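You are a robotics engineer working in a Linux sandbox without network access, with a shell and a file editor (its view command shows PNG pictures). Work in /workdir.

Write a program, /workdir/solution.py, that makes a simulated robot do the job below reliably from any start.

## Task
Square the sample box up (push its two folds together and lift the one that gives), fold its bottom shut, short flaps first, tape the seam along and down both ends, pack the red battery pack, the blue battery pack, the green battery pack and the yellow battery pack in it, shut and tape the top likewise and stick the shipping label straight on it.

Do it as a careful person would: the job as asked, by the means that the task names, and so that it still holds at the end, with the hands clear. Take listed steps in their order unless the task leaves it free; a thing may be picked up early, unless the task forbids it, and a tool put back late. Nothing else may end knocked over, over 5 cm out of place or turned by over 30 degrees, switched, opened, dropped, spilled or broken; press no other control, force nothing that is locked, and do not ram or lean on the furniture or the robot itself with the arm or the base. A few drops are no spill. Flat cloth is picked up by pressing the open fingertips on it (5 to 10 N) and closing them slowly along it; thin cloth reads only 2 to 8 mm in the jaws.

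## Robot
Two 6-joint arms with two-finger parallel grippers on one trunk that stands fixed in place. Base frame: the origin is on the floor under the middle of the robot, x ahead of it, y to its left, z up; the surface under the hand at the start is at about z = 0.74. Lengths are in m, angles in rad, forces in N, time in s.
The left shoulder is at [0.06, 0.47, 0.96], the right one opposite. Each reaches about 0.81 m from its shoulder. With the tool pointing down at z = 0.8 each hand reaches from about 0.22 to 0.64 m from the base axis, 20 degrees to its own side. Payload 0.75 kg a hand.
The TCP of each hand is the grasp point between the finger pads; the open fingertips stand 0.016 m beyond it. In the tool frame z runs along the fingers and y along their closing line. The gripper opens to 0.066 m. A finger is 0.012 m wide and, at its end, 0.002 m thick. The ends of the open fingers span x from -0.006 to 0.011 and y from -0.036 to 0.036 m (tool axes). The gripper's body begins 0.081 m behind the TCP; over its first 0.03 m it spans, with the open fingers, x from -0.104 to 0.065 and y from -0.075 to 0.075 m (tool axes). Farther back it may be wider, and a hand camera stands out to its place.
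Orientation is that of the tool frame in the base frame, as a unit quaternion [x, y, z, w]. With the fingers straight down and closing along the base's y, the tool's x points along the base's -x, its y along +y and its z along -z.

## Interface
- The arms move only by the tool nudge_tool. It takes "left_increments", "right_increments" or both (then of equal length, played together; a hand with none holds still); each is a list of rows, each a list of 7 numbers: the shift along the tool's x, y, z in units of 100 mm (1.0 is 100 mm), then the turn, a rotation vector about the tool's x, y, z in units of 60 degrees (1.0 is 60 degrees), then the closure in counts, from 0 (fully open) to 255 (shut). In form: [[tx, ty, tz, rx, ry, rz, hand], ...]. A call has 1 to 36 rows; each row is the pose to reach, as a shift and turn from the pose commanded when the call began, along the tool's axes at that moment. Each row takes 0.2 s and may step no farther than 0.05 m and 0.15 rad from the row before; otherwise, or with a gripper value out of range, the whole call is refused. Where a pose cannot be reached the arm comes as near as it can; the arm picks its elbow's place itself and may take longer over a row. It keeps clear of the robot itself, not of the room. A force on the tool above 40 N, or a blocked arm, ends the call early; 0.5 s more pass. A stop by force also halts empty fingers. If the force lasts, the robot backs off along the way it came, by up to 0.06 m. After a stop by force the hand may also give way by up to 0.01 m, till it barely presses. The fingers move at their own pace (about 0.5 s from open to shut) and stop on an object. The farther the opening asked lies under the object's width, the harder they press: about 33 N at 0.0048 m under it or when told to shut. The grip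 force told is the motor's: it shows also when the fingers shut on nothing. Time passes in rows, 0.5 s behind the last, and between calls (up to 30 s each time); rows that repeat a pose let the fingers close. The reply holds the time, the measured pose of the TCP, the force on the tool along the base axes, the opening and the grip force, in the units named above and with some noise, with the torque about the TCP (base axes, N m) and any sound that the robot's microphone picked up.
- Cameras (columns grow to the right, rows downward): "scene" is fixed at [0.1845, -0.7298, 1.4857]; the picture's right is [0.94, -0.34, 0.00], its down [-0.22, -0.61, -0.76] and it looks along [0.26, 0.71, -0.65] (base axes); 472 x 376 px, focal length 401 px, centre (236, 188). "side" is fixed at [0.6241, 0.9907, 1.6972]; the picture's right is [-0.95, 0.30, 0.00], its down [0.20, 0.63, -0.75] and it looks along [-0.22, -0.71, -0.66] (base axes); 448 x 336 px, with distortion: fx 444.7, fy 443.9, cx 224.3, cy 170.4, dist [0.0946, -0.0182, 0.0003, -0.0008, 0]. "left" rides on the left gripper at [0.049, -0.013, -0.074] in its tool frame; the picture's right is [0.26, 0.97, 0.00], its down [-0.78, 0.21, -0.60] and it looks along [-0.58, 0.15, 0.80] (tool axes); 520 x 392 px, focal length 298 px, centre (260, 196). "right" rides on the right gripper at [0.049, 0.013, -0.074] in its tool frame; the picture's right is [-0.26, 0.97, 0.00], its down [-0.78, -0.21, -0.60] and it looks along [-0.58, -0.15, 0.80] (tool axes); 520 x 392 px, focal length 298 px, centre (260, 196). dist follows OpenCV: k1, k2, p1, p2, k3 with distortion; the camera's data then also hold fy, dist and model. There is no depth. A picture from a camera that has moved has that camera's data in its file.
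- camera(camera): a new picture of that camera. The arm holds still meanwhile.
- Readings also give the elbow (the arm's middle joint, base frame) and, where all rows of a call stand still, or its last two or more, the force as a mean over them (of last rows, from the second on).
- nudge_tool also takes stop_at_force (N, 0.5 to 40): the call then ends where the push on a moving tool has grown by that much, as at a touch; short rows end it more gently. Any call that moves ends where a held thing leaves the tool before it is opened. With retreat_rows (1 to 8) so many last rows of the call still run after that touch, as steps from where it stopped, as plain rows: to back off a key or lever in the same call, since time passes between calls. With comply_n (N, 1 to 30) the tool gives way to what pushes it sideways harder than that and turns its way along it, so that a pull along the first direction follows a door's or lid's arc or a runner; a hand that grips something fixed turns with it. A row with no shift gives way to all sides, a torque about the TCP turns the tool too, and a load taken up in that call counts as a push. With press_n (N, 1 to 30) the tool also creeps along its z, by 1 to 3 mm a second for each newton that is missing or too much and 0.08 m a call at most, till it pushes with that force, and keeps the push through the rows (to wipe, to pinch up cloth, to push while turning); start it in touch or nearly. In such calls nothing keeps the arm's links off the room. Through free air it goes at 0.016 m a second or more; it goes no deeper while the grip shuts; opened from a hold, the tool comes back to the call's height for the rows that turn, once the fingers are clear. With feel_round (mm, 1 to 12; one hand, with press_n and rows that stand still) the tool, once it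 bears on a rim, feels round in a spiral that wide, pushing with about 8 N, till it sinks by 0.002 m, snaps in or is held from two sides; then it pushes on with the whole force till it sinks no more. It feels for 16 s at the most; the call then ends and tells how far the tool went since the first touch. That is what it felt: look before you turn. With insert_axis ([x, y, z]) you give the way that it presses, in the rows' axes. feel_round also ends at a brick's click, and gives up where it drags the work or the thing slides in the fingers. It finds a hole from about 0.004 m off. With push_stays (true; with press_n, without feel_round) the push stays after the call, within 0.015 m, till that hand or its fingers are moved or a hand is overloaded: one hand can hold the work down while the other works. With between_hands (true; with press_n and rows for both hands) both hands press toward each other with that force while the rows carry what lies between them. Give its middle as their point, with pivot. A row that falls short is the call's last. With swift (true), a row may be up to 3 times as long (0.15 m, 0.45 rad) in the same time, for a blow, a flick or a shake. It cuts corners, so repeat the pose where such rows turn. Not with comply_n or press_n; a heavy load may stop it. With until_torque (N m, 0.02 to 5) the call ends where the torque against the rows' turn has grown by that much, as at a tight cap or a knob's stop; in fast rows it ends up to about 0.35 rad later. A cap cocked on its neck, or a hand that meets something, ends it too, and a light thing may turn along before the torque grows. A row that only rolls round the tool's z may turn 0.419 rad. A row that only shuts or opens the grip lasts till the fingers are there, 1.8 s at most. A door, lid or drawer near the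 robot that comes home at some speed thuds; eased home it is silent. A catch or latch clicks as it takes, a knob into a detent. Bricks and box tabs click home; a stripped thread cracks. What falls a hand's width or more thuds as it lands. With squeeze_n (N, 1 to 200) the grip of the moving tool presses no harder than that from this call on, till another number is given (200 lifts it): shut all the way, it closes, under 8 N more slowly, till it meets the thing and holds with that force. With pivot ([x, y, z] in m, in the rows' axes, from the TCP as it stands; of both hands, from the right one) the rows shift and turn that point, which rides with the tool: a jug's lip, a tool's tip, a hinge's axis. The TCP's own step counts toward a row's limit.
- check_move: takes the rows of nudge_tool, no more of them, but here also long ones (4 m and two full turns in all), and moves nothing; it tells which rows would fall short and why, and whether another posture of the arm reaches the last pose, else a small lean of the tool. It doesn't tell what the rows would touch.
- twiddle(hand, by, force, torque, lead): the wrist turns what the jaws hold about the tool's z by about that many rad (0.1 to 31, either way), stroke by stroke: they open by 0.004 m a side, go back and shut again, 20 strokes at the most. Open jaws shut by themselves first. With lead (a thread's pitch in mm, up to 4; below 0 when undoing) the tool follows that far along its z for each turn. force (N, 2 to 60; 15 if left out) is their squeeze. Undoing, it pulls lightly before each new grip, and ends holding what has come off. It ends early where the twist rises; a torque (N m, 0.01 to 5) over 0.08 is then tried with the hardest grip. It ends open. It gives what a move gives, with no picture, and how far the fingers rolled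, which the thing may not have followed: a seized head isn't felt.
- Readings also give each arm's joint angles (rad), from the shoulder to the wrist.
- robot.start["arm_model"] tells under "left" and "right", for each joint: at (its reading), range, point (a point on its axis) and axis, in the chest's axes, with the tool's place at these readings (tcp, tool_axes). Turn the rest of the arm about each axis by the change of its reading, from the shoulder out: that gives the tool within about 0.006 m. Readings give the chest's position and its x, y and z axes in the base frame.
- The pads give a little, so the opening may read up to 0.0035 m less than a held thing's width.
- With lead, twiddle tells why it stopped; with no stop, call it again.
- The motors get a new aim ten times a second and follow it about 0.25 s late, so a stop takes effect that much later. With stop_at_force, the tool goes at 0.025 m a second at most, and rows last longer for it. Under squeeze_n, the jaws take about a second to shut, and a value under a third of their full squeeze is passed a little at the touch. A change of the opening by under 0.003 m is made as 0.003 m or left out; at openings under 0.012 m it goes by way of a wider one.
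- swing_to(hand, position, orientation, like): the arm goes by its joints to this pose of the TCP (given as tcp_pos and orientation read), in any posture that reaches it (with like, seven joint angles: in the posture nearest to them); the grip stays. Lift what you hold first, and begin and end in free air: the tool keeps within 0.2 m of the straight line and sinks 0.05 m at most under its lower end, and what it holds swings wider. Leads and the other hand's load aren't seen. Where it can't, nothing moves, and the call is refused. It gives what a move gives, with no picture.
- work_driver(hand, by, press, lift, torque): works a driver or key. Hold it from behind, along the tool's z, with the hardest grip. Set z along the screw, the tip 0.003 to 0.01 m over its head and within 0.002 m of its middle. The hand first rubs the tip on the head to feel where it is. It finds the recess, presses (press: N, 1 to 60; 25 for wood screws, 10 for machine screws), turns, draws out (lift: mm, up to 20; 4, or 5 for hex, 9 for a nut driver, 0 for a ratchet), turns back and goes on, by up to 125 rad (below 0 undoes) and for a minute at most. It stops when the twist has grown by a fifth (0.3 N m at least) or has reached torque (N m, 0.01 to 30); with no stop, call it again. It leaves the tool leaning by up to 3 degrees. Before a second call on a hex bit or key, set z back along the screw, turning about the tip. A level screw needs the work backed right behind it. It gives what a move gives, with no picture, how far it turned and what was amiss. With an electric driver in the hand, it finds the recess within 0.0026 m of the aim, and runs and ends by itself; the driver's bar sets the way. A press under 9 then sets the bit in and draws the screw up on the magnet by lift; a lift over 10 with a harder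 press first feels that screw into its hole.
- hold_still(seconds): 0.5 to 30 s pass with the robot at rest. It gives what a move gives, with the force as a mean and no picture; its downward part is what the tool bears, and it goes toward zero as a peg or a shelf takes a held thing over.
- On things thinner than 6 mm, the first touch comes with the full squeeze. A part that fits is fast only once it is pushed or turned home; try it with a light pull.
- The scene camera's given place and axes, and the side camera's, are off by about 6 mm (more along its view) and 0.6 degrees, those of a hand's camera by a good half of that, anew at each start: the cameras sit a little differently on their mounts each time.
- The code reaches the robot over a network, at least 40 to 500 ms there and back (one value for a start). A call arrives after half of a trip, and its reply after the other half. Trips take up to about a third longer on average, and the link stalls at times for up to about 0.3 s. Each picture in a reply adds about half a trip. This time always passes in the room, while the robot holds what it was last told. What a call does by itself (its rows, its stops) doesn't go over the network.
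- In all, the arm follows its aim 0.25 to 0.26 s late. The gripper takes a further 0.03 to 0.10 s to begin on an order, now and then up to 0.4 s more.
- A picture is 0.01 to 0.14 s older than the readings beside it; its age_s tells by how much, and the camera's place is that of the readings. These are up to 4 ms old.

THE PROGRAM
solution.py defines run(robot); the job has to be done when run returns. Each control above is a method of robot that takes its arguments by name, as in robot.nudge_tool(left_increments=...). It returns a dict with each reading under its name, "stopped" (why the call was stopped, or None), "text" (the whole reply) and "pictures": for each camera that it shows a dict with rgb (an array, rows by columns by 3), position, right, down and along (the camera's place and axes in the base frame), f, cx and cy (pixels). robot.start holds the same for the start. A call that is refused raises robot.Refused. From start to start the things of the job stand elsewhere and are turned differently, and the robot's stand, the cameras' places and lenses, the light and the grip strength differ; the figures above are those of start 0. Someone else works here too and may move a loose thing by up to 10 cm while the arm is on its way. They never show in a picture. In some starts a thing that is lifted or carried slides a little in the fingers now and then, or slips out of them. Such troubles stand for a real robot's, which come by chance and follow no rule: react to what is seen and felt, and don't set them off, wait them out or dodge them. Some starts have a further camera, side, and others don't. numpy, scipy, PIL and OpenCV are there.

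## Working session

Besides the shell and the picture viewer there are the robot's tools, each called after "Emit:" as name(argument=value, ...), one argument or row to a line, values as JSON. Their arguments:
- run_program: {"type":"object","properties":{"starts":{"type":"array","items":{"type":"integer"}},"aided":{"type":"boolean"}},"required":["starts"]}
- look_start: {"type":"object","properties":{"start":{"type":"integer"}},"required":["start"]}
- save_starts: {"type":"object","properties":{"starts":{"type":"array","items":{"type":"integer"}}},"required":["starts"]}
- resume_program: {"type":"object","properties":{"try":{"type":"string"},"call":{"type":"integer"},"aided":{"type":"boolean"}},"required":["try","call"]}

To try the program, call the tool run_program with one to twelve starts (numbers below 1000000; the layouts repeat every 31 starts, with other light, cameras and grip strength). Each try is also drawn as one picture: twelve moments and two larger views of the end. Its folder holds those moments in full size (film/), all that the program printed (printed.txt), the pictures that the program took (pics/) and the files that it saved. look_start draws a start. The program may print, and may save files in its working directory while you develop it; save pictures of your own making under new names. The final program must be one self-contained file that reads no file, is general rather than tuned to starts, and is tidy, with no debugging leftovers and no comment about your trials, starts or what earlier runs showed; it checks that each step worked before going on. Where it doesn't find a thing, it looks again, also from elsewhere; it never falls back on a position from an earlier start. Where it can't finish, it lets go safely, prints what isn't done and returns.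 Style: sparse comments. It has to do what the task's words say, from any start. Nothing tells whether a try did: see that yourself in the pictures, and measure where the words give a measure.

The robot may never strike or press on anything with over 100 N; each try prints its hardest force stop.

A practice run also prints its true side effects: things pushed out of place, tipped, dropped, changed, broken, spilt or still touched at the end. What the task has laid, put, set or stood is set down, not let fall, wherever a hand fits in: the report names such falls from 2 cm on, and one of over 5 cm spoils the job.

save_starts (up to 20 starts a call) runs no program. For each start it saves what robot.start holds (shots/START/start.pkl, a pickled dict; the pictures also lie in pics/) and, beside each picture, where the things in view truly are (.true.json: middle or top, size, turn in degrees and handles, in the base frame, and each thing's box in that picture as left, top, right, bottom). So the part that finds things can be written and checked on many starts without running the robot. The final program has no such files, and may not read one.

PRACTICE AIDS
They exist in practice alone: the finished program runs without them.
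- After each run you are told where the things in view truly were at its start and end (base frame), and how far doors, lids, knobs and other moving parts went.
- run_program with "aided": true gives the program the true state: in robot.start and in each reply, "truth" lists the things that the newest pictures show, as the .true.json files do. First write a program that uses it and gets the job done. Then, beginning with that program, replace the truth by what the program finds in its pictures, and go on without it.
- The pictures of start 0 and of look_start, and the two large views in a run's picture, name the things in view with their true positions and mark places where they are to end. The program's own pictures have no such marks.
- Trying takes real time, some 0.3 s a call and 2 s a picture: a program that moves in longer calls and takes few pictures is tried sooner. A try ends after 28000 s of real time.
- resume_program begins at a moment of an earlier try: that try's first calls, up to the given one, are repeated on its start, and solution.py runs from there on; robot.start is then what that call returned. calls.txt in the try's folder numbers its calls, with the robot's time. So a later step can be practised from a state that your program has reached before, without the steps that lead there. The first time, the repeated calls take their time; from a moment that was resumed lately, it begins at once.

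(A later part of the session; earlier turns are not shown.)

```bash
cd /workdir; cat p/d_cal.py; sed -n 1,330p p/e_job.py
```

```text
# ---------------------------------------------------------------- calibration

class Fingers:
    """The outline of the open fingers, as it shifts with the camera's place on the hand."""
    CORNERS = np.array([[0.017, 0.0506, -0.025], [0.0086, 0.033, 0.0155], [-0.0014, 0.033, 0.0155],
                        [-0.0215, 0.0385, -0.04]])
    SPREAD = np.repeat([0.003, 0.0035], 3)

    def __init__(self, eye):
        self.eye = eye
        both = self.CORNERS, self.CORNERS * [1, -1, 1]
        self.points, self.ways = strokes([(a + (b - a) * 0.08, b + (a - b) * 0.08) for P in both
                                          for a, b in zip(P, P[1:])], 0.002)

    def camera(self, x):
        return pose(self.eye[:3, 3] + x[:3], turn(x[3:], 1) @ self.eye[:3, :3])

    def lines(self, x):
        T = self.eye @ inv(self.camera(x))
        return apply(T, self.points), self.ways @ T[:3, :3].T

    def visible(self, x, points, view):
        return np.ones(len(points), bool)

    def free(self, view):
        mask = np.ones(view.rgb.shape[:2], np.float32)
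        for k in (1, -1):
            C = self.CORNERS * [1, k, 1]
            hull = np.vstack([C[1:3], C[1] + (C[0] - C[1]) * 1.7, C[2] + (C[3] - C[2]) * 1.7, [0.01, 0.045 * k, -0.08]])
            cv2.fillConvexPoly(mask, cv2.convexHull(view.project(hull).round().astype(np.int32)), 0)
        return cv2.erode(mask, np.ones((9, 9)), borderValue=0)


def feature_tracks(views):
    """Features, found in the views as seen from straight above, that several views share."""
    sift, marks, groups = cv2.SIFT_create(1500, contrastThreshold=0.015), [], {}
    grid = ground_map(TABLE + 0.015, 0.001)
    for view in views:
        uv = view.project(grid)
        near = (sample(view.free, uv) > 0.99) & (np.linalg.norm(grid - view.place[:3, 3], axis=-1) < 0.65)
        points, codes = sift.detectAndCompute(sample(cv2.cvtColor(view.rgb, cv2.COLOR_RGB2GRAY), uv),
                                              cv2.erode(near.astype(np.uint8), np.ones((9, 9))))
        spots = grid[0, 0] + np.array([[p.pt[1] - 0.25, p.pt[0] - 0.25, 0] for p in points]).reshape(-1, 3) * 0.001
        marks.append((spots, view.project(spots), np.array([p.angle for p in points]), codes))

    def root(key):
        while groups.setdefault(key, key) != key:
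            key = groups[key]
        return key

    for (i, a), (j, b) in combinations(enumerate(marks), 2):
        if min(len(a[0]), len(b[0])) < 10:
            continue
        close = np.linalg.norm(a[0][:, None] - b[0], axis=-1) < 0.12
        close &= np.abs(wrap(a[2][:, None] - b[2], 360)) < 30
        pairs = np.array([(m[0].queryIdx, m[0].trainIdx)
                          for m in cv2.BFMatcher().knnMatch(a[3], b[3], 2, close.astype(np.uint8))
                          if len(m) == 2 and m[0].distance < min(0.72 * m[1].distance, 250)])
        if len(pairs) < 10:
            continue
        _, good = cv2.findEssentialMat(a[1][pairs[:, 0]], b[1][pairs[:, 1]], views[i].f, tuple(views[i].middle),
                                       cv2.RANSAC, 0.999, 0.8)
        if good is not None and good.sum() >= 9:
            for m, n in pairs[good.ravel() > 0]:
                groups[root((i, m))] = root((j, n))
    tracks = {}
    for key in list(groups):
        tracks.setdefault(root(key), []).append(key)
    tracks = [t for t in tracks.values() if len(t) >= 3 and len({i for i, _ in t}) == len(t)]
    return np.array([(n, i, *marks[i][1][k]) for n, t in enumerate(tracks) for i, k in t]).reshape(-1, 4)


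def calibrate(arms, shots):
    """Fits joint offsets, base errors and camera places to shots, each (hand, posture, view)."""
    spread = np.r_[0.003, 0.01, 0.01, 0.04, 0.02, 0.04, np.repeat([0.005, 0.008], 3), Fingers.SPREAD]
    views = [view for *_, view in shots]
    x, outlines = np.zeros((2, 18)), []
    for k, h in enumerate(HANDS):
        fingers, own = Fingers(arms[h].eye), [v for hand, _, v in shots if hand == h]
        view = View(dict(own[0].picture, rgb=np.mean([v.rgb for v in own], 0)), fingers.eye)
        x[k, 12:] = snap([view], fingers, np.zeros(6), Fingers.SPREAD, (30, 20, 10, 5, 3, 2))[0]
        outlines.append((fingers, view, *view.edges(*fingers.lines(x[k, 12:]), 2)))
        arms[h].free = fingers.free(View(view.picture, fingers.camera(x[k, 12:])))
        for v in own:
            v.free *= arms[h].free

    def adopt(x):
        for h, p, (fingers, *_) in zip(HANDS, x.reshape(2, 18), outlines):
            arm = arms[h]
            arm.offsets, arm.eye = p[:6], fingers.camera(p[12:])
            arm.mount = shift(about(arm.base, turn(p[9:12], 1)), p[6:9])
        for h, q, view in shots:
            view.place = arms[h].tool(q) @ arms[h].eye

    adopt(x)
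    seen = feature_tracks(views)
    if len(seen) < 300:
        raise Trouble('the pictures show too little to calibrate the arms')
    point, shot = seen[:, :2].astype(int).T
    slopes = np.c_[(seen[:, 2:] - views[0].middle) / views[0].f, np.ones(len(seen))]

    def misses(x, weight):
        adopt(x)
        C = np.array([v.place for v in views])[shot]
        ray = unit(np.einsum('nij,nj->ni', C[:, :3, :3], slopes))
        across = (np.eye(3) - ray[:, :, None] * ray[:, None]) * weight[:, None, None]
        A, b = np.zeros((point[-1] + 1, 3, 3)) + 1e-6 * np.eye(3), np.zeros((point[-1] + 1, 3, 1))
        np.add.at(A, point, across)
        np.add.at(b, point, across @ C[:, :3, 3:])
        p = np.einsum('nji,nj->ni', C[:, :3, :3], np.linalg.solve(A, b)[point, :, 0] - C[:, :3, 3])
        return (p[:, :2] / np.maximum(p[:, 2:], 0.1) - slopes[:, :2]) * views[0].f

    def residuals(x, weight):
        rims = [((v.project(fingers.lines(p[12:])[0]) - uv) * n).sum(1) * w
                for p, (fingers, v, uv, n, w) in zip(x.reshape(2, 18), outlines)]
        return np.r_[(misses(x, weight) * np.sqrt(weight)[:, None]).ravel(), rims[0], rims[1], x / np.tile(spread, 2)]

    x, weight = x.ravel(), np.ones(len(seen))
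    for scale in (20, 8, 3, 1.5, 0.8, 0.6, 0.6):
        for _ in range(2):
            error = np.linalg.norm(misses(x, weight), axis=1)
            weight = 1 / (1 + (error / scale) ** 2) ** 2 / max(1, scale) + 1e-4
        x = least_squares(residuals, x, x_scale=np.tile(spread, 2), max_nfev=3, args=(weight,)).x
    adopt(x)


# ---------------------------------------------------------------- the job

PACKS = 'red', 'blue', 'green', 'yellow'
FLAT_STATION = np.array([0.375, -0.125, rad(-90)])
FOLD_STATION = np.array([0.365, -0.045, rad(90)])
TAPE_STATION = np.array([0.362, -0.04, 0])
PACK_STATION = np.array([0.365, -0.015, rad(2)])
WORK_AREA = flat(0.36, -0.14, 0), (0.15, 0.235, 1)
OPEN_BOX = flat(*PACK_STATION), (0.114, 0.127, 1)
HALF_LENGTH, HALF_WIDTH = Carton.LONG + Carton.BOARD, Carton.WIDE + Carton.BOARD
SURVEY = {'left': [[-0.43, 0.46, 1.76, 1.05, 1.83, 0.33], [0.18, -0.12, 2.21, 1.17, 0.63, 0.8],
                   [-0.18, 0.9, 0.92, 1.21, 1.79, 1.51], [0.31, 0.81, 0.83, 1.1, 1.19, 1.62],
                   [1.19, 0.75, 0.73, -0.37, 1.66, 2.35], [1.32, 0.36, 1.27, -0.22, 1.68, 1.35],
                   [0.98, -0.1, 2.42, -1.92, 0.52, -0.39], [1.35, -0.42, 2.39, -1.03, 0.76, -1.27],
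                   [1.3, 0.96, 0.66, -1.1, 1.85, -1.86], [0.21, 0.39, 1.34, 0.43, 1.64, -1.08],
                   [0.82, 0.19, 1.59, -0.26, 1.78, -0.61]],
          'right': [[0.54, -0.13, 2.4, 1.71, 0.45, -0.16], [0.04, 0.83, 0.81, 1.1, 1.87, 0.85],
                    [0.13, -0.11, 2.15, 0.74, 0.37, 2.58], [1.29, 0.08, 2.03, -0.75, 0.35, 2.57],
                    [0.34, 0.98, 0.52, 0.77, 1.58, 2.57], [1.33, 0.7, 0.57, -0.18, 1.93, 1.05],
                    [1.07, -0.03, 2.41, -1.97, 0.47, -0.27], [1.17, 0.98, 0.53, -0.93, 1.8, -1.09],
                    [0.99, 0.46, 1.28, -0.41, 1.92, -1.16], [0.27, 0.87, 0.76, 0.77, 1.8, -0.22],
                    [-0.09, 0.01, 1.77, 0.11, 1.45, 0.69]]}


def up(T, height):
    return shift(T, Z * height)


def dots(half, spacing=0.02):
    """Points spread over a level rectangle."""
    return np.array(list(product(*[np.linspace(-w, w, int(2 * w / spacing) + 2) for w in half[:2]], [0])))


class Bench:
    """Where the things on the table are, as last seen."""

    def __init__(self, rig):
        self.rig, self.model, self.at = rig, {}, {}

    def note(self, name, model, x):
        self.model[name], self.at[name] = model, np.array(x, float)
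        self.rig.blocks[name] = model.bulk(self.at[name])

    def place(self, name):
        return self.model[name].place(self.at[name])

    def scan(self):
        rig, shots = self.rig, []
        for h in HANDS:
            rig.park(h)
        for h in HANDS:
            for q in np.array(SURVEY[h]):
                if rig.room(h, q)[0] > 0:
                    rig.go(h, q)
                    view, q = rig.shoot(h)
                    shots.append((h, q, view))
            rig.park(h)
        return shots

    def survey(self):
        rig, shots = self.rig, self.scan()
        calibrate(rig.arm, shots)
        views = [view for *_, view in shots]
        things = {'box': (FlatCarton(), np.r_[FLAT_STATION, FlatCarton.REST]), 'gun': (Gun(), [0.45, -0.55, 0, 0]),
                  'label': (Label(), [0.6, 0.1, 0, 0]), **{name: (Pack(name), [0.45, 0.1, 0, 0]) for name in PACKS}}
        fits = {name: model.fit(views, np.array(x, float), 0.45) for name, (model, x) in things.items()}
        heights = [snap(views, things[name][0], x, np.r_[0.01, 0.01, 0.1, 0.02, [0.002] * (len(x) - 4)],
                        (10, 7, 5, 3, 2, 2))[0][[0, 1, 3]] for name, (x, _) in fits.items()]
        self.level(np.array(heights), views)
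        for name, (x, _) in fits.items():
            self.note(name, things[name][0], things[name][0].refine(views, x * (np.arange(len(x)) != 3))[0])
        grid, wood, seen = top_view(views, 'brown', TABLE, 0.005)
        bare = (wood > 0.6) & seen
        for name in ('box',) + PACKS:
            bare |= outside(rig.blocks[name][0], grid) < 0.012
        self.bare = cv2.distanceTransform(cv2.morphologyEx(bare.astype(np.uint8), cv2.MORPH_CLOSE, np.ones((3, 3))),
                                          cv2.DIST_L2, 5) * 0.005
        rig.floor = 0.79

    def level(self, heights, views):
        """Corrects the calibration so that the things lie on a level table at its height."""
        A = np.c_[np.ones(len(heights)), heights[:, 0] - 0.45, heights[:, 1]]
        z, sx, sy = least_squares(lambda p: np.r_[(A @ p - heights[:, 2]) / 0.001, p / [0.02, 0.015, 0.015]],
                                  np.zeros(3), loss='soft_l1').x
        M = inv(up(about(np.array([0.45, 0, TABLE]), turn([sy, -sx, 0], 1)), z))
        for arm in self.rig.arm.values():
            arm.mount = M @ arm.mount
        for view in views:
            view.place = M @ view.place

    def find(self, name, *guesses, hands=HANDS):
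        """Looks at a thing, from new places if need be; guesses are (model, parameters). Tells which one holds."""
        guesses = [(model, np.array(x, float)) for model, x in guesses or [(self.model[name], self.at[name])]]
        self.rig.blocks[name] = [block for model, x in guesses for block in model.bulk(x)]
        enough = guesses[0][0].enough
        for attempt in range(3):
            views = self.watch(*guesses[0], hands, attempt) if attempt < 2 else [view for *_, view in self.scan()]
            fits = [(*model.fit(views, x, 0.01), k) for k, (model, x) in enumerate(guesses)]
            x, score, k = max(fits, key=lambda fit: fit[1])
            if score < enough + 0.2:
                fits += [(*guesses[i][0].fit(views, guesses[i][1], 0.14 if attempt < 2 else 0.6), i)
                         for i in {0, 1 % len(guesses), k, len(guesses) - 1}]
                x, score, k = max(fits, key=lambda fit: fit[1])
            if score > enough:
                self.note(name, guesses[k][0], x)
                return k
        raise Trouble('the %s is not to be seen' % name)

    def watch(self, model, x, hands, attempt):
        """A view for each of the hands from its side, by the other hand if it cannot get there."""
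        target, far, views = model.place(x)[:3, 3], (0.24 if isinstance(model, Slab) else 0.37) + 0.04 * attempt, []
        for h, k in zip(hands, (1, -1)):
            way = lean([0.55 + k * (0.5 - attempt), -SIDE[h], 0], 35) if len(hands) > 1 or attempt else None
            if hands == [h, h]:
                way = lean([k, (0.6 * attempt - 0.3) * SIDE[h], 0], 16)
            try:
                views.append(self.rig.look(h, target, way, far))
            except Trouble:
                self.rig.park(h)
                views.append(self.rig.look(OTHER[h], target, way, far))
        return views

    def unmoved(self, name, h):
        """A last look from just over the thing."""
        view = self.rig.shoot(h)[0]
        model, before = self.model[name], self.at[name]
        x, share = snap([view], model, before, model.spread * 0.3, (12, 8, 5, 3, 3))
        return share * model.likeness([view], x) > 0.6 * model.enough + 0.04 and np.linalg.norm((x - before)[:2]) < 0.005

    def room(self, points, skip=(), blocks=()):
        """How far points on the table are from the things."""
        blocks = list(blocks) + [block for name in self.model if name not in skip for block in self.rig.blocks[name]]
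        return np.min([np.min([outside(block, points + Z * z) for z in (0.01, 0.075)], 0) for block in blocks], 0)

    def bareness(self, points):
        """How far points on the table are from its edges and from the things that are no part of the job."""
        return sample(self.bare, ((points - ground_map(TABLE, 0.005)[0, 0]) / 0.005)[..., 1::-1])


class Job:
    def __init__(self, robot):
        self.rig = Rig(robot)
        self.bench = Bench(self.rig)
        self.holding, self.packed, self.expected = {}, [], []
        self.berth, self.gun_home, self.gun_handled = None, None, False

    def attempt(self, action, *args):
        for count in range(4):
            try:
                if count and 'box' in self.bench.at:
                    self.find_box()
                    if self.berth is not None and self.flaps()[:2].max() < 62:
                        self.slide_box(self.berth)
                return action(*args)
            except Trouble as trouble:
                print('trouble:', trouble)
                self.recover()
        raise Trouble('four attempts have failed')

    def recover(self):
        """Sets down what is held and takes the hands away."""
        for h in HANDS:
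            self.rig.arm[h].point = TIP
            with suppress(Trouble):
                self.lift(h)
        for h in HANDS:
            with suppress(Trouble):
                if h in self.holding:
                    self.holding.pop(h)()
                self.rig.park(h)

    def lift(self, h):
        rig = self.rig
        for rise in (0.1, 0.05, 0.02):
            q = rig.arm[h].moved(rig.goal[h], rise * unit(Z - 0.5 * rig.aim(h)[:3, 2] * [1, 1, 0]))
            if rig.arm[h].margin(q) > 0:
                return rig.sweep(h, q, step=0.015)

    # ------------------------------------------------------------ packs

    def nearer(self, point):
        return min(HANDS, key=lambda h: np.linalg.norm(point - self.rig.arm[h].base))

    def find_pack(self, name):
        """It may also lie higher or lower than was thought."""
        bench = self.bench
        heights = [bench.model[name].height] + [Pack.THICK * k for k in (1, 2, 3)]
        heights = [z for k, z in enumerate(heights) if k == 0 or abs(z - heights[0]) > 0.01]
        bench.find(name, *[(Pack(name, z), bench.at[name]) for z in heights], hands=[self.nearer(bench.place(name)[:3, 3])] * 2)

    def grips(self, name, pitches):
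        """Tool poses relative to the pack, and their costs."""
        P = self.bench.place(name)
        for pitch, k, along in product(pitches, (1, -1), (0, -0.015, 0.015)):
            tips = apply(P, [[along + x, y, -0.01] for x in (-0.008, 0.008) for y in (-0.038, 0.038)])
            crowding = max(0, 0.006 - self.bench.room(tips, [name]).min())
            yield tip([along, 0, -0.005], lean(X, pitch), k * Y), abs(pitch) / 40 + 25 * abs(along) + 150 * crowding

    def upright_reach(self, points, h):
        return np.linalg.norm((points - self.rig.arm[h].base)[..., :2], axis=-1) < 0.57

    def table_spots(self, name, h, aside=True):
        """Costs, poses and heights for a pack in easy reach and, if it is to lie aside, out of the way of the work."""
        bench, here = self.bench, self.at(name)
        spots = np.array(list(product(np.arange(0.23, 0.62, 0.01), np.arange(-0.4, 0.45, 0.01), np.arange(6) * np.pi / 6)))
        middles = spots * [1, 1, 0] + Z * TABLE
        good = self.upright_reach(middles, h) & (np.linalg.norm(spots[:, :2] - here[:2], axis=1) > 0.02)
        good &= bench.room(middles, ('box', 'gun') + PACKS) > 0.07
        good &= (outside(OPEN_BOX, middles) > 0.09) | (not aside)
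        spots, middles = spots[good], middles[good]
        spots[:, 2] = here[2] + wrap(spots[:, 2] - here[2], np.pi)
        body, fingers = (local @ turn(Z, spots[:, 2]).transpose(0, 2, 1) + middles[:, None]
                         for local in (dots(bench.model[name].half), dots((0.008, 0.04), 1)))
        room = np.min([bench.room(body, [name], [WORK_AREA] * aside).min(1), bench.bareness(body).min(1) - 0.003,
                       bench.room(fingers, [name]).min(1), bench.bareness(fingers).min(1)], 0)
        cost = np.linalg.norm((spots - here) * [1, 1, 0.03], axis=1) + 6 * np.maximum(0, 0.015 - room)
        return [(cost[k], spots[k], Pack.THICK) for k in np.argsort(cost) if room[k] > 0.003]

    def free_spots(self, name, h):
        """A few places out of the way, on the table or on a pack that is to be packed later."""
        found = self.table_spots(name, h)[:24:6]
        for base in PACKS[PACKS.index(name) + 1:]:
            x, height = self.at(base), self.bench.model[base].height + Pack.THICK
            x = np.r_[x[:2], self.at(name)[2] + wrap(x[2] - self.at(name)[2], np.pi)]
            if not self.in_the_way(base) and self.upright_reach(x * [1, 1, 0], h) and not self.covered(base):
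                found.append((0.1 + 10 * height + 3 * max(0, 0.2 - x[1]), x, height))
        return found

    def covered(self, name):
        return any(self.bench.model[other].height > self.bench.model[name].height
                   and np.linalg.norm(self.at(other)[:2] - self.at(name)[:2]) < 0.03 for other in PACKS)

    def at(self, name):
        return self.bench.at[name][:3]

    def in_the_way(self, name):
        P = self.bench.place(name)
        return outside(WORK_AREA, apply(P, dots(self.bench.model[name].half))).min() < 0 or outside(OPEN_BOX, P[:3, 3]) < 0.08

    def easiest(self, options, skip=()):
        """Of options (hand, path, cost, ...): the one that is easiest to do, and its first posture."""
        found = []
        for h in HANDS:
            own = [option for option in options if option[0] == h]
            try:
                k, q, cost = self.rig.choose(h, [option[1] for option in own], [option[2] for option in own],
                                             (*skip, OTHER[h]))
                found.append((cost, own[k], q))
            except Trouble:
                pass
        return min(found, key=lambda e: e[0])[1:] if found else (None, None)

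    def approach(self, name, option, q):
        """Brings the hand to the second pose of its path and checks that the thing is still there."""
        rig, (h, path, *_) = self.rig, option
        rig.park(OTHER[h])
        rig.go(h, q, OPEN)
        rig.follow({h: path[1]})
        rig.settle(h)
        if self.bench.unmoved(name, h):
            return True
        rig.follow({h: path[0]})
        return False

    def carry(self, name, option, q):
        """Takes a pack along a path: over, near, grip, ..., near, down. Tells whether it was there to be taken."""
        rig, (h, path, _, model, x) = self.rig, option
        if not self.approach(name, option, q):
            return False
        rig.follow({h: path[2]}, step=0.01)
        rig.settle(h, tries=1, near=0.002)
        rig.jaws(h, SHUT)
        held = inv(path[2]) @ self.bench.place(name)

        def gripped():
            return 0.044 < rig.width[h] < 0.056

        def set_down(*way):
            for T in way[:-1]:
                if not gripped():
                    raise Trouble('the %s pack is not in the fingers' % name)
                rig.follow({h: T})
            rig.settle(h)
            rig.follow({h: up(way[-1], -0.002)}, step=0.004, rest=1)

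        def let_go():
            rig.arm[h].carry()
            rig.jaws(h, OPEN)

        rig.arm[h].carry([[k * 0.035, 0, 0.01, 0.032] for k in (-1, 0, 1)], 1.8)
        try:
            set_down(*path[3:])
        except Trouble as trouble:
            print('trouble:', trouble)
            rig.wait(1)
            if gripped():
                set_down(*[up(T, 0.925 - T[2, 3]) for T in (rig.aim(h), path[2])], up(path[2], 0.008), path[2])
            self.bench.note(name, self.bench.model[name], np.r_[plan(rig.now(h) @ held), 0])
            let_go()
            self.lift(h)
            return False
        self.bench.note(name, model, np.r_[x, 0])
        let_go()
        rig.follow({h: path[-2:-4:-1]})
        return True

    def carries(self, name, goals):
        """Options for carrying a pack to the goals, low over the other packs, or over the label if that is near."""
        P, grips = self.bench.place(name), list(self.grips(name, (0, -12, 12, -25, 25, -40, 40)))
        low = TABLE + 0.03 + max(self.bench.model[other].height for other in PACKS if other not in self.packed)
        for h, cost, x, height in goals:
            D = flat(*x, TABLE + height - Pack.THICK / 2)
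            way = np.linspace(P[:3, 3], D[:3, 3], 15) * [1, 1, 0] + Z * TABLE
            level = low if self.bench.room(way, ('box', 'gun') + PACKS).min() > 0.07 else TABLE + 0.11
            for L, more in grips:
                A, E = P @ L, D @ L
                high = [up(T, level - S[2, 3]) for T, S in ((A, P), (E, D))]
                yield h, [up(A, 0.08), up(A, 0.035), A, *high, up(E, 0.008), E], 4 * cost + more, Pack(name, height), x

    def set_aside(self, name):
        """Where no hand can do it at once, the pack is carried or dragged to a place from which one can."""
        goals = [(h, *spot) for h in HANDS for spot in self.free_spots(name, h)]
        if not goals:
            raise Trouble('there is no room for the %s pack' % name)
        relays = self.table_spots(name, min(goals, key=lambda goal: goal[1])[0], not self.in_the_way(name))
        for choices in (goals, [(h, *spot) for h in HANDS for spot in relays[:48:12]]):
            option, q = self.easiest(list(self.carries(name, choices)), [name])
            if option:
```

```bash
cd /workdir; sed -n 331,700p p/e_job.py
```

```text
                return self.carry(name, option, q)

        def effort(spot):
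            way = np.vstack([apply(flat(*x), dots(self.bench.model[name].half)) for x in np.linspace(self.at(name), spot[1], 9)])
            return spot[0] + 30 * max(0, 0.003 - self.bench.room(way, [name]).min())

        if not relays:
            raise Trouble('there is no room for the %s pack' % name)
        return self.drag(name, [min(relays[:600:3], key=effort)[1]])

    def tidy(self, needed):
        """Sets packs aside, the last to be packed first, so that they can lie on one another if room is short."""
        for _ in range(12):
            names = [name for name in PACKS[::-1] if needed(name) and not self.covered(name)]
            if not names:
                return
            name = next((name for name in names if any(self.free_spots(name, h) for h in HANDS)), None)
            if name is None:
                raise Trouble('there is no room for the packs')
            self.find_pack(name)
            if needed(name) and self.set_aside(name):
                self.find_pack(name)
        raise Trouble('the packs cannot be set aside')

    def far_off(self, name):
        x = self.at(name) * [1, 1, 0]
        return min(np.linalg.norm((x - arm.base)[:2]) for arm in self.rig.arm.values()) > 0.585

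    def pack(self, name):
        """The packs go crosswise in one stack, between the short flaps."""
        bench = self.bench
        if self.in_box(name):
            return
        self.find_box()
        top, a, b = self.rim()
        model = Pack(name, Carton.BOARD + Pack.THICK * (len(self.packed) + 1))
        x = np.r_[top[:2], np.arctan2(b[1], b[0])]
        for _ in range(4):
            self.find_pack(name)
            options = []
            for h, k, (L, cost) in product(HANDS, (1, -1), self.grips(name, [0])):
                A = bench.place(name) @ L
                D = tip(np.r_[top[:2], TABLE + model.height - 0.015], -Z, k * a)
                over = [up(shift(D, b * SIDE[h] * y), z - D[2, 3]) for y, z in ((0.07, 0.935), (0, 0.875))]
                out = up(shift(A, (self.rig.arm[h].base - A[:3, 3]) * [0.08, 0.08, 0]), 0.925 - A[2, 3])
                options.append((h, [up(A, 0.08), up(A, 0.035), A, up(A, 0.05), out, *over, up(D, 0.008), D], cost, model, x))
            option, q = self.easiest(options, [name])
            if not option:
                self.set_aside(name)
            elif self.carry(name, option, q):
                self.rig.follow({option[0]: option[1][5]})
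            if self.in_box(name):
                return
        raise Trouble('the %s pack cannot be packed' % name)

    def in_box(self, name):
        """Looks into the box if the pack was last known to be near it."""
        middle = flat(*self.at('box'), TABLE + 0.05)
        if np.linalg.norm((self.at(name) - self.at('box'))[:2]) < 0.16:
            view = self.rig.look('left', middle[:3, 3], -Z, 0.3)
            points = apply(middle, dots((0.1, 0.065), 0.004))
            if sample(shade(view.rgb, name) * view.free, view.project(points)).mean() > 0.04:
                self.packed.append(name)
                self.rig.blocks[name] = []
        return name in self.packed

    def drag(self, name, stations):
        """Slides a flat thing by pressing the open fingertips on it."""
        rig, here = self.rig, self.at(name)
        height = TABLE + self.bench.model[name].height
        options = []
        for h, tilt, k in product(HANDS, (0, -18, 18, -35, 35, -43, 43, -50, 50), (1, -1)):
            way = [flat(*x, height) @ tip([0, 0, 0], lean(Y, tilt), k * X) for x in (here, *stations)]
            options.append((h, [up(way[0], 0.08), up(way[0], 0.035), *way, up(way[-1], 0.07)], abs(tilt) / 25))
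        option, q = self.easiest(options, [name])
        if not option:
            raise Trouble('the %s is out of reach' % name)
        if not self.approach(name, option, q):
            return False
        h, path, _ = option
        rig.follow({h: [path[2], (path[2], -7 * Z)]}, step=0.006)
        for A, B in zip(path[2:], path[3:-1]):
            force = 3 * unit(B[:3, 3] - A[:3, 3] + 1e-9) - 7 * Z
            rig.follow({h: [(A, force), (B, force)]}, step=0.01, swing=0.05)
        rig.follow({h: path[-2:]}, step=0.012)
        self.bench.note(name, self.bench.model[name], np.r_[stations[-1], self.bench.at[name][3:]])
        return True

    def slide(self, name, holds, goal, opening):
        """Slides a thing over the table by the easiest of the holds, each a tool pose and a cost."""
        rig, here, options = self.rig, self.at(name), []
        for h, (T, cost) in product(HANDS, holds):
            way = [up(flat(*x), 0.002) @ inv(flat(*here)) @ T for x in np.linspace(here, goal, 9)]
            options.append((h, [T @ pose(-0.07 * Z), T, *way], cost))
        option, q = self.easiest(options, [name])
        if not option:
            raise Trouble('the %s is out of reach' % name)
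        h, (_, T, *way), _ = option
        rig.park(OTHER[h])
        rig.go(h, q, opening)
        rig.follow({h: T @ pose(-0.04 * Z)})
        rig.settle(h)
        rig.follow({h: T}, step=0.01)
        rig.jaws(h, SHUT)
        rig.follow({h: way}, step=0.008, swing=0.06)
        rig.settle(h, tries=1)
        rig.jaws(h, opening)
        rig.follow({h: way[-1] @ pose(-0.07 * Z)})

    # ------------------------------------------------------------ the box

    def find_box(self):
        """Tells apart what the last action was expected to bring about and the state before it."""
        self.bench.find('box', *self.expected, (self.bench.model['box'], self.bench.at['box']))
        self.expected = []

    def flaps(self):
        return np.degrees(self.bench.at['box'][5:])

    def expect(self, long=None, short=None):
        x = self.bench.at['box'].copy()
        for k, angle in ((5, long), (7, short)):
            if angle is not None:
                x[k:k + 2] = rad(angle)
        self.expected = [(self.bench.model['box'], x)]

    def rim(self):
        """The middle of the upright box at the height of the long flaps' hinges, its length and its width axis."""
        B = self.bench.place('box')
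        return B[:3, 3] + Z * Carton.RIM, B[:3, 0], B[:3, 1]

    def bring_box(self):
        goal = FLAT_STATION + Y * np.clip(self.at('gun')[1] + 0.46, -0.06, 0)
        for attempt in range(6):
            self.find_box()
            here = self.at('box')
            near_end = here[0] - 0.19 * np.cos(here[2])
            if (np.abs(here - goal) < [0.014, 0.018, 0.26 + 0.03 * attempt]).all() and near_end > 0.338 - 0.003 * attempt:
                return
            beyond = goal + (goal - here) * [0.04, 0.08, 0] + Z * np.clip(goal[2] - here[2], -0.2, 0.2)
            ways = [[here + (beyond - here) * share, beyond]
                    for share in ([0.5, 0.5, 0.5], [0.9, 0.1, 0.9], [0.1, 0.9, 0.1], [0.9, 0.1, 0.1], [0.3, 0.3, 0.9])]

            def room(way):
                poses = [flat(*x) for a, b in zip([here] + way, way) for x in np.linspace(a, b, 7)[1:]]
                points = np.vstack([apply(T, dots((0.187, 0.121), 0.03)) for T in poses])
                return min(0.02, self.bench.room(points, ['box']).min())

            self.drag('box', max(ways, key=room))
        raise Trouble('the flat box does not come to its place')

    def choices(self, paths):
        return {h: self.rig.choose(h, paths[h], None, ('box', OTHER[h])) for h in HANDS}

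    def both(self, paths, grips):
        """Brings both hands to the starts of their paths, each given as a list of choices; tells which were taken."""
        rig = self.rig
        for checked in (False, True):
            chosen = self.choices(paths)
            if rig.room('left', chosen['left'][1])[0] < min(0.04, rig.room('left', chosen['left'][1], skip=['right'])[0]):
                rig.park('right')
            for h, grip in zip(HANDS, grips):
                rig.go(h, chosen[h][1], grip)
            if checked or self.confirm_box(HANDS):
                return {h: chosen[h][0] for h in HANDS}

    def confirm_box(self, hands):
        """Checks that the box is still there; tells whether the hands could see that without moving."""
        if any(self.bench.unmoved('box', h) for h in hands):
            return True
        before = self.at('box')
        self.bench.find('box', hands=hands)
        if (np.abs(self.at('box') - before) > [0.005, 0.005, 0.04]).any():
            raise Trouble('the box has been moved')
        return False

    def square(self):
        for attempt in range(5):
            x = self.bench.at['box']
            if -9 < np.degrees(x[4]) < 3.5 + attempt:
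                return
            if x[4] > rad(80):
                self.bench.note('box', FlatCarton(), np.r_[x[:3], FlatCarton.REST])
                if np.abs(x[:2] - FLAT_STATION[:2]).max() > 0.07 or attempt > 1:
                    self.bring_box()
            self.bend_box()
        raise Trouble('the box is not square')

    def bend_box(self):
        """The left hand stops one fold; the right pushes the other up, then holds the box bent past square."""
        rig, x = self.rig, self.bench.at['box']
        s, first = turn(Z, x[2]) @ X, 90 - np.degrees(x[4])
        c = np.r_[x[:2], TABLE] - s * Carton.WIDE * np.sin(x[4])

        def stop(d, z):
            return tip(c + s * (d - Carton.LONG) + Z * z, lean(s, 35), -s, TIP - 0.001 * Y)

        def fold(angle):
            return c + s * (Carton.LONG + 0.15 * np.cos(rad(angle))) + Z * (Carton.BOARD + 0.15 * np.sin(rad(angle)))

        def prod(angle, out=0.0, z=0.0):
            depth = np.interp(angle, [12, 35], [0.0005, 0.013])
            return tip(fold(angle) + s * out + Z * z, lean(-s, 20), -s, TIP - 0.033 * Y - depth * Z)

        def pushed(angle, force):
            return prod(angle), force * unit(c - Carton.LONG * s + Z * Carton.BOARD - fold(angle))

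        def roof(angle, lift=0.0):
            p = fold(angle) - s * np.interp(angle, [90, 120], [0.06, 0.056]) + Z * (Carton.BOARD + lift)
            return tip(p, lean(-s, np.interp(angle, [100, 125], [14, 7])), -s, TIP + 0.033 * Y)

        self.both({'left': [[stop(-0.005, 0.08), stop(0, 0)]],
                   'right': [[prod(first, 0.01, 0.07), prod(first), roof(90), roof(140)]]}, (SHUT, OPEN))
        rig.follow({'left': stop(-0.007, 0.008), 'right': prod(first, 0.012, 0.004)}, step=0.01)
        rig.settle(*HANDS)
        rig.follow({'left': [stop(-0.005, 0), (stop(-0.005, 0), -4 * Z)], 'right': [prod(first, 0.006)] * 2}, step=0.004)
        rig.settle('right')
        c = c - s * 0.004
        S = stop(-0.001, 0)
        self.expected = [(Carton('side'), np.r_[(c + s * Carton.WIDE * np.sin(a))[:2], x[2], 0, a, np.zeros(4)])
                         for a in rad([0, -9, 9, 20, 35, 50, 65])]

        def squeeze(*stations):
            """Gives the distance between the folds."""
            for angle, force in stations:
                rig.follow({'left': (S, max(0, force - 3) * s - 4 * Z), 'right': pushed(angle, force)}, step=0.004)
            return np.linalg.norm(apply(rig.now('left'), TIP) - apply(rig.now('right'), TIP - 0.033 * Y))

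        def gives(start, force):
            squeeze((start, 0))
            rig.steer('right', s)
            if squeeze((start, force)) - squeeze((6, force), (12, 0.8 * force), (25, 8)) > 0.0035:
                return True
            squeeze((12, 8), (2, 8), (2, 0))
            return False

        if first < 8 and not any(gives(*way) for way in ((2, 18), (1.4, 22), (2.6, 24))):
            raise Trouble('neither fold of the box gives')
        rig.follow({'left': [(S, -4 * Z)] * 4, 'right': [pushed(angle, 4) for angle in np.linspace(max(first, 40), 82, 4)]},
                   step=0.01)
        rig.follow({'right': [(roof(85), -2 * s), (roof(85), -2 * s - 5 * Z)]}, step=0.005)
        rig.follow({'left': [stop(-0.002, 0.002), stop(-0.05, 0.05), stop(-0.13, 0.2)]})
        for angle, force in ((95, 5), (110, 3), (125, 1), (137, 0)):
            rig.follow({'right': [(roof(angle - 7), -force * Z - s), (roof(angle), -force * Z)]}, step=0.01)
        rig.wait(np.clip(0.5 * (90 - first), 1, 5))
        rig.follow({'right': [roof(125, 0.002), roof(110, 0.005), roof(100, 0.015), roof(100, 0.08)]}, step=0.008)
        self.find_box()

    def tipping(self, model, goal, hold):
        """The motions of the box, the way from it to the left hand, and each hand's choice of holds and paths."""
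        B, G = self.bench.place('box'), model.place(goal)
        lengthwise = abs(B[1, 0]) > 0.7
        n = unit((B[:3, 0] if lengthwise else B[:3, 1]) * [1, 1, 0])
        n, half = n * np.sign(n[1]), HALF_LENGTH if lengthwise else HALF_WIDTH
        c = apply(B, hold)
        spin = wrap(goal[2] - np.arctan2(n[1], n[0]), np.pi / 2)
        end = G[:3, 3] + turn(Z, spin) @ turn(n, np.pi / 2) @ (c - B[:3, 3])
        stations = [(c + 0.012 * Z, 0), *[([0.355, c[1] + (end[1] - c[1]) * t, TABLE + 0.172], t) for t in np.linspace(0, 1, 7)],
                    (end + 0.012 * Z, 1), (end, 1)]
        motions = [pose(p, turn(Z, spin * t) @ turn(n, np.pi / 2 * t)) @ pose(-c) for p, t in stations]
        d, holds, paths = lean(np.cross(n, Z), 60), {h: [] for h in HANDS}, {h: [] for h in HANDS}
        for (h, k), slant, flip in product(SIDE.items(), (25, 33, 40), (1, -1)):
            z, y = d * np.sin(rad(slant)) - k * n * np.cos(rad(slant)), flip * np.cross(d, n)
            point = np.array([0.009 if frame(z, y)[:, 0] @ n * k < 0 else -0.003, 0, 0.016])
            T = tip(c + k * n * half, z, y, point)
            holds[h].append((T, point))
            paths[h].append([shift(T, k * n * 0.04 + Z * 0.1), T, *[M @ T for M in motions]])
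        return motions, n, holds, paths

    def tip_box(self, model, station, hold):
        """Takes the box between both hands, tips it a quarter turn away and sets it down as near the station as fits."""
        rig, bench = self.rig, self.bench
        self.berth = None
        if bench.model['box'].stance == model.stance:
            return
        for dy in (0, -0.03, -0.06, -0.09, -0.12, 0.03):
            goal = np.r_[station + Y * dy, np.zeros(6)]
            motions, n, holds, paths = self.tipping(model, goal, hold)
            with suppress(Trouble):
                self.choices(paths)
                break
        else:
            raise Trouble('there is no room to turn the box over')
        taken, T, self.expected = self.both(paths, (SHUT, OPEN)), {}, [(model, goal)]
        for h in HANDS:
            T[h], rig.arm[h].point = holds[h][taken[h]]

        def squeezed(M):
            return {h: (M @ T[h], -7 * k * M[:3, :3] @ n) for h, k in SIDE.items()}

        rig.follow({h: shift(T[h], k * n * 0.012) for h, k in SIDE.items()})
        rig.settle(*HANDS, near=0.002)
        rig.follow({h: [T[h], squeezed(np.eye(4))[h]] for h in HANDS}, step=0.005)
        rig.follow({h: [squeezed(M)[h] for M in motions[:-1]] for h in HANDS}, step=0.012, swing=0.07)
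        down = motions[-1]
        for h in HANDS:
            rig.steer(h, down[:3, :3] @ n)
        rig.follow(squeezed(down), step=0.004, rest=1)
        rig.follow({h: [shift(down @ T[h], k * down[:3, :3] @ n * y + Z * z) for y, z in ((0, 0), (0.015, 0), (0.05, 0.1))]
                    for h, k in SIDE.items()}, step=0.012)
        for h in HANDS:
            rig.arm[h].point = TIP
        self.find_box()
        if bench.model['box'] is not model:
            raise Trouble('the box did not turn over')

    def stand_up(self):
        self.tip_box(Carton('upright'), FOLD_STATION, np.zeros(3))

    def lay_on_end(self):
        self.tip_box(Carton('end', 90), np.array([0.35, self.at('box')[1], 0]), -0.015 * Z)

    def set_upright(self):
        self.tip_box(Carton('upright', 90), self.station(), -0.015 * Z)

    def station(self):
        """The place for packing, shifted if the tape gun would come near the label feeder."""
        spots = PACK_STATION + np.outer(np.arange(-4, 5) * 0.01, Y)
        heads = np.array([apply(flat(*x), dots((0.02, 0.035), 0.01) + X * (HALF_LENGTH + 0.035)) for x in spots])
        room = self.bench.room(heads, ('box', 'gun') + PACKS).min(1)
        return spots[np.argmin(np.abs(spots - PACK_STATION)[:, 1] + 3 * np.maximum(0, 0.012 - room))]

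    def slide_box(self, station):
        """Slides and turns the standing box by one long flap."""
        self.berth = station
        for _ in range(4):
            top, a, b = self.rim()
            here, model, x = self.at('box'), self.bench.model['box'], self.bench.at['box']
            goal = np.r_[station[:2], here[2] + wrap(station[2] - here[2] - 0.7, np.pi) + 0.7]
            if (np.abs(here - goal) < [0.008, 0.012, 0.06]).all():
                return
            holds = []
            for (side, angle), k in product(zip((b, -b), rad(self.flaps())), (1, -1)):
                T = tip(top + side * 0.0768 - lean(side, np.degrees(angle)) * 0.05, lean(side, np.degrees(angle) * 0.8), k * side)
                holds.append((T, 3 * abs(angle)))
            self.expected = [(model, np.r_[station, x[3:] if abs(goal[2] - station[2]) < 1 else x[[3, 4, 6, 5, 8, 7]]]),
                             (model, np.r_[(here + goal) / 2, x[3:]])]
            self.slide('box', holds, goal, 110 if self.flaps()[:2].max() < 25 else 160)
            self.find_box()
        raise Trouble('the box does not come to its place')

    def fold_short_flaps(self):
        for attempt in range(4):
            if self.flaps()[2:].min() > 87 - attempt:
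                return
            self.bend_short_flaps()
        raise Trouble('a short flap stands up again')

    def bend_short_flaps(self):
        """Both are held bent far in, so that they stay down."""
        rig = self.rig
        top, a, b = self.rim()
        top, first = top - Z * (Carton.RIM - Carton.LOW_RIM), np.clip(self.flaps()[2:].min() - 5, 0, 80)
        ends = {self.nearer(top + a): a, OTHER[self.nearer(top + a)]: -a}

        def press(h, angle, way=None):
            e, radius, (flip, more) = ends[h], np.interp(angle, [60, 130], [0.055, 0.042]), way or taken[h]
            n = e * np.cos(rad(angle)) + Z * np.sin(rad(angle))
            z = lean(-e, np.interp(angle, [95, 145], [20, 4]))
            if e[0] > 0.7:
                z = a * np.tan(rad(np.interp(angle, [0, 90, 130], [8, 0, -3]))) - Z
                z = z - SIDE[h] * b * np.tan(rad(more + np.interp(angle, [0, 60, 130], [32, 24, 14])))
            p = top + e * 0.1118 + (Z * np.cos(rad(angle)) - e * np.sin(rad(angle))) * radius + n * 0.003
            return tip(p, z, flip * a), -n * 0.16 / radius

        def outside_flap(h, z, way=None):
            T, force = press(h, first, way)
            return shift(T, Z * z - 0.015 * unit(force))

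        ways = list(product((1, -1), (0, 4)))
```

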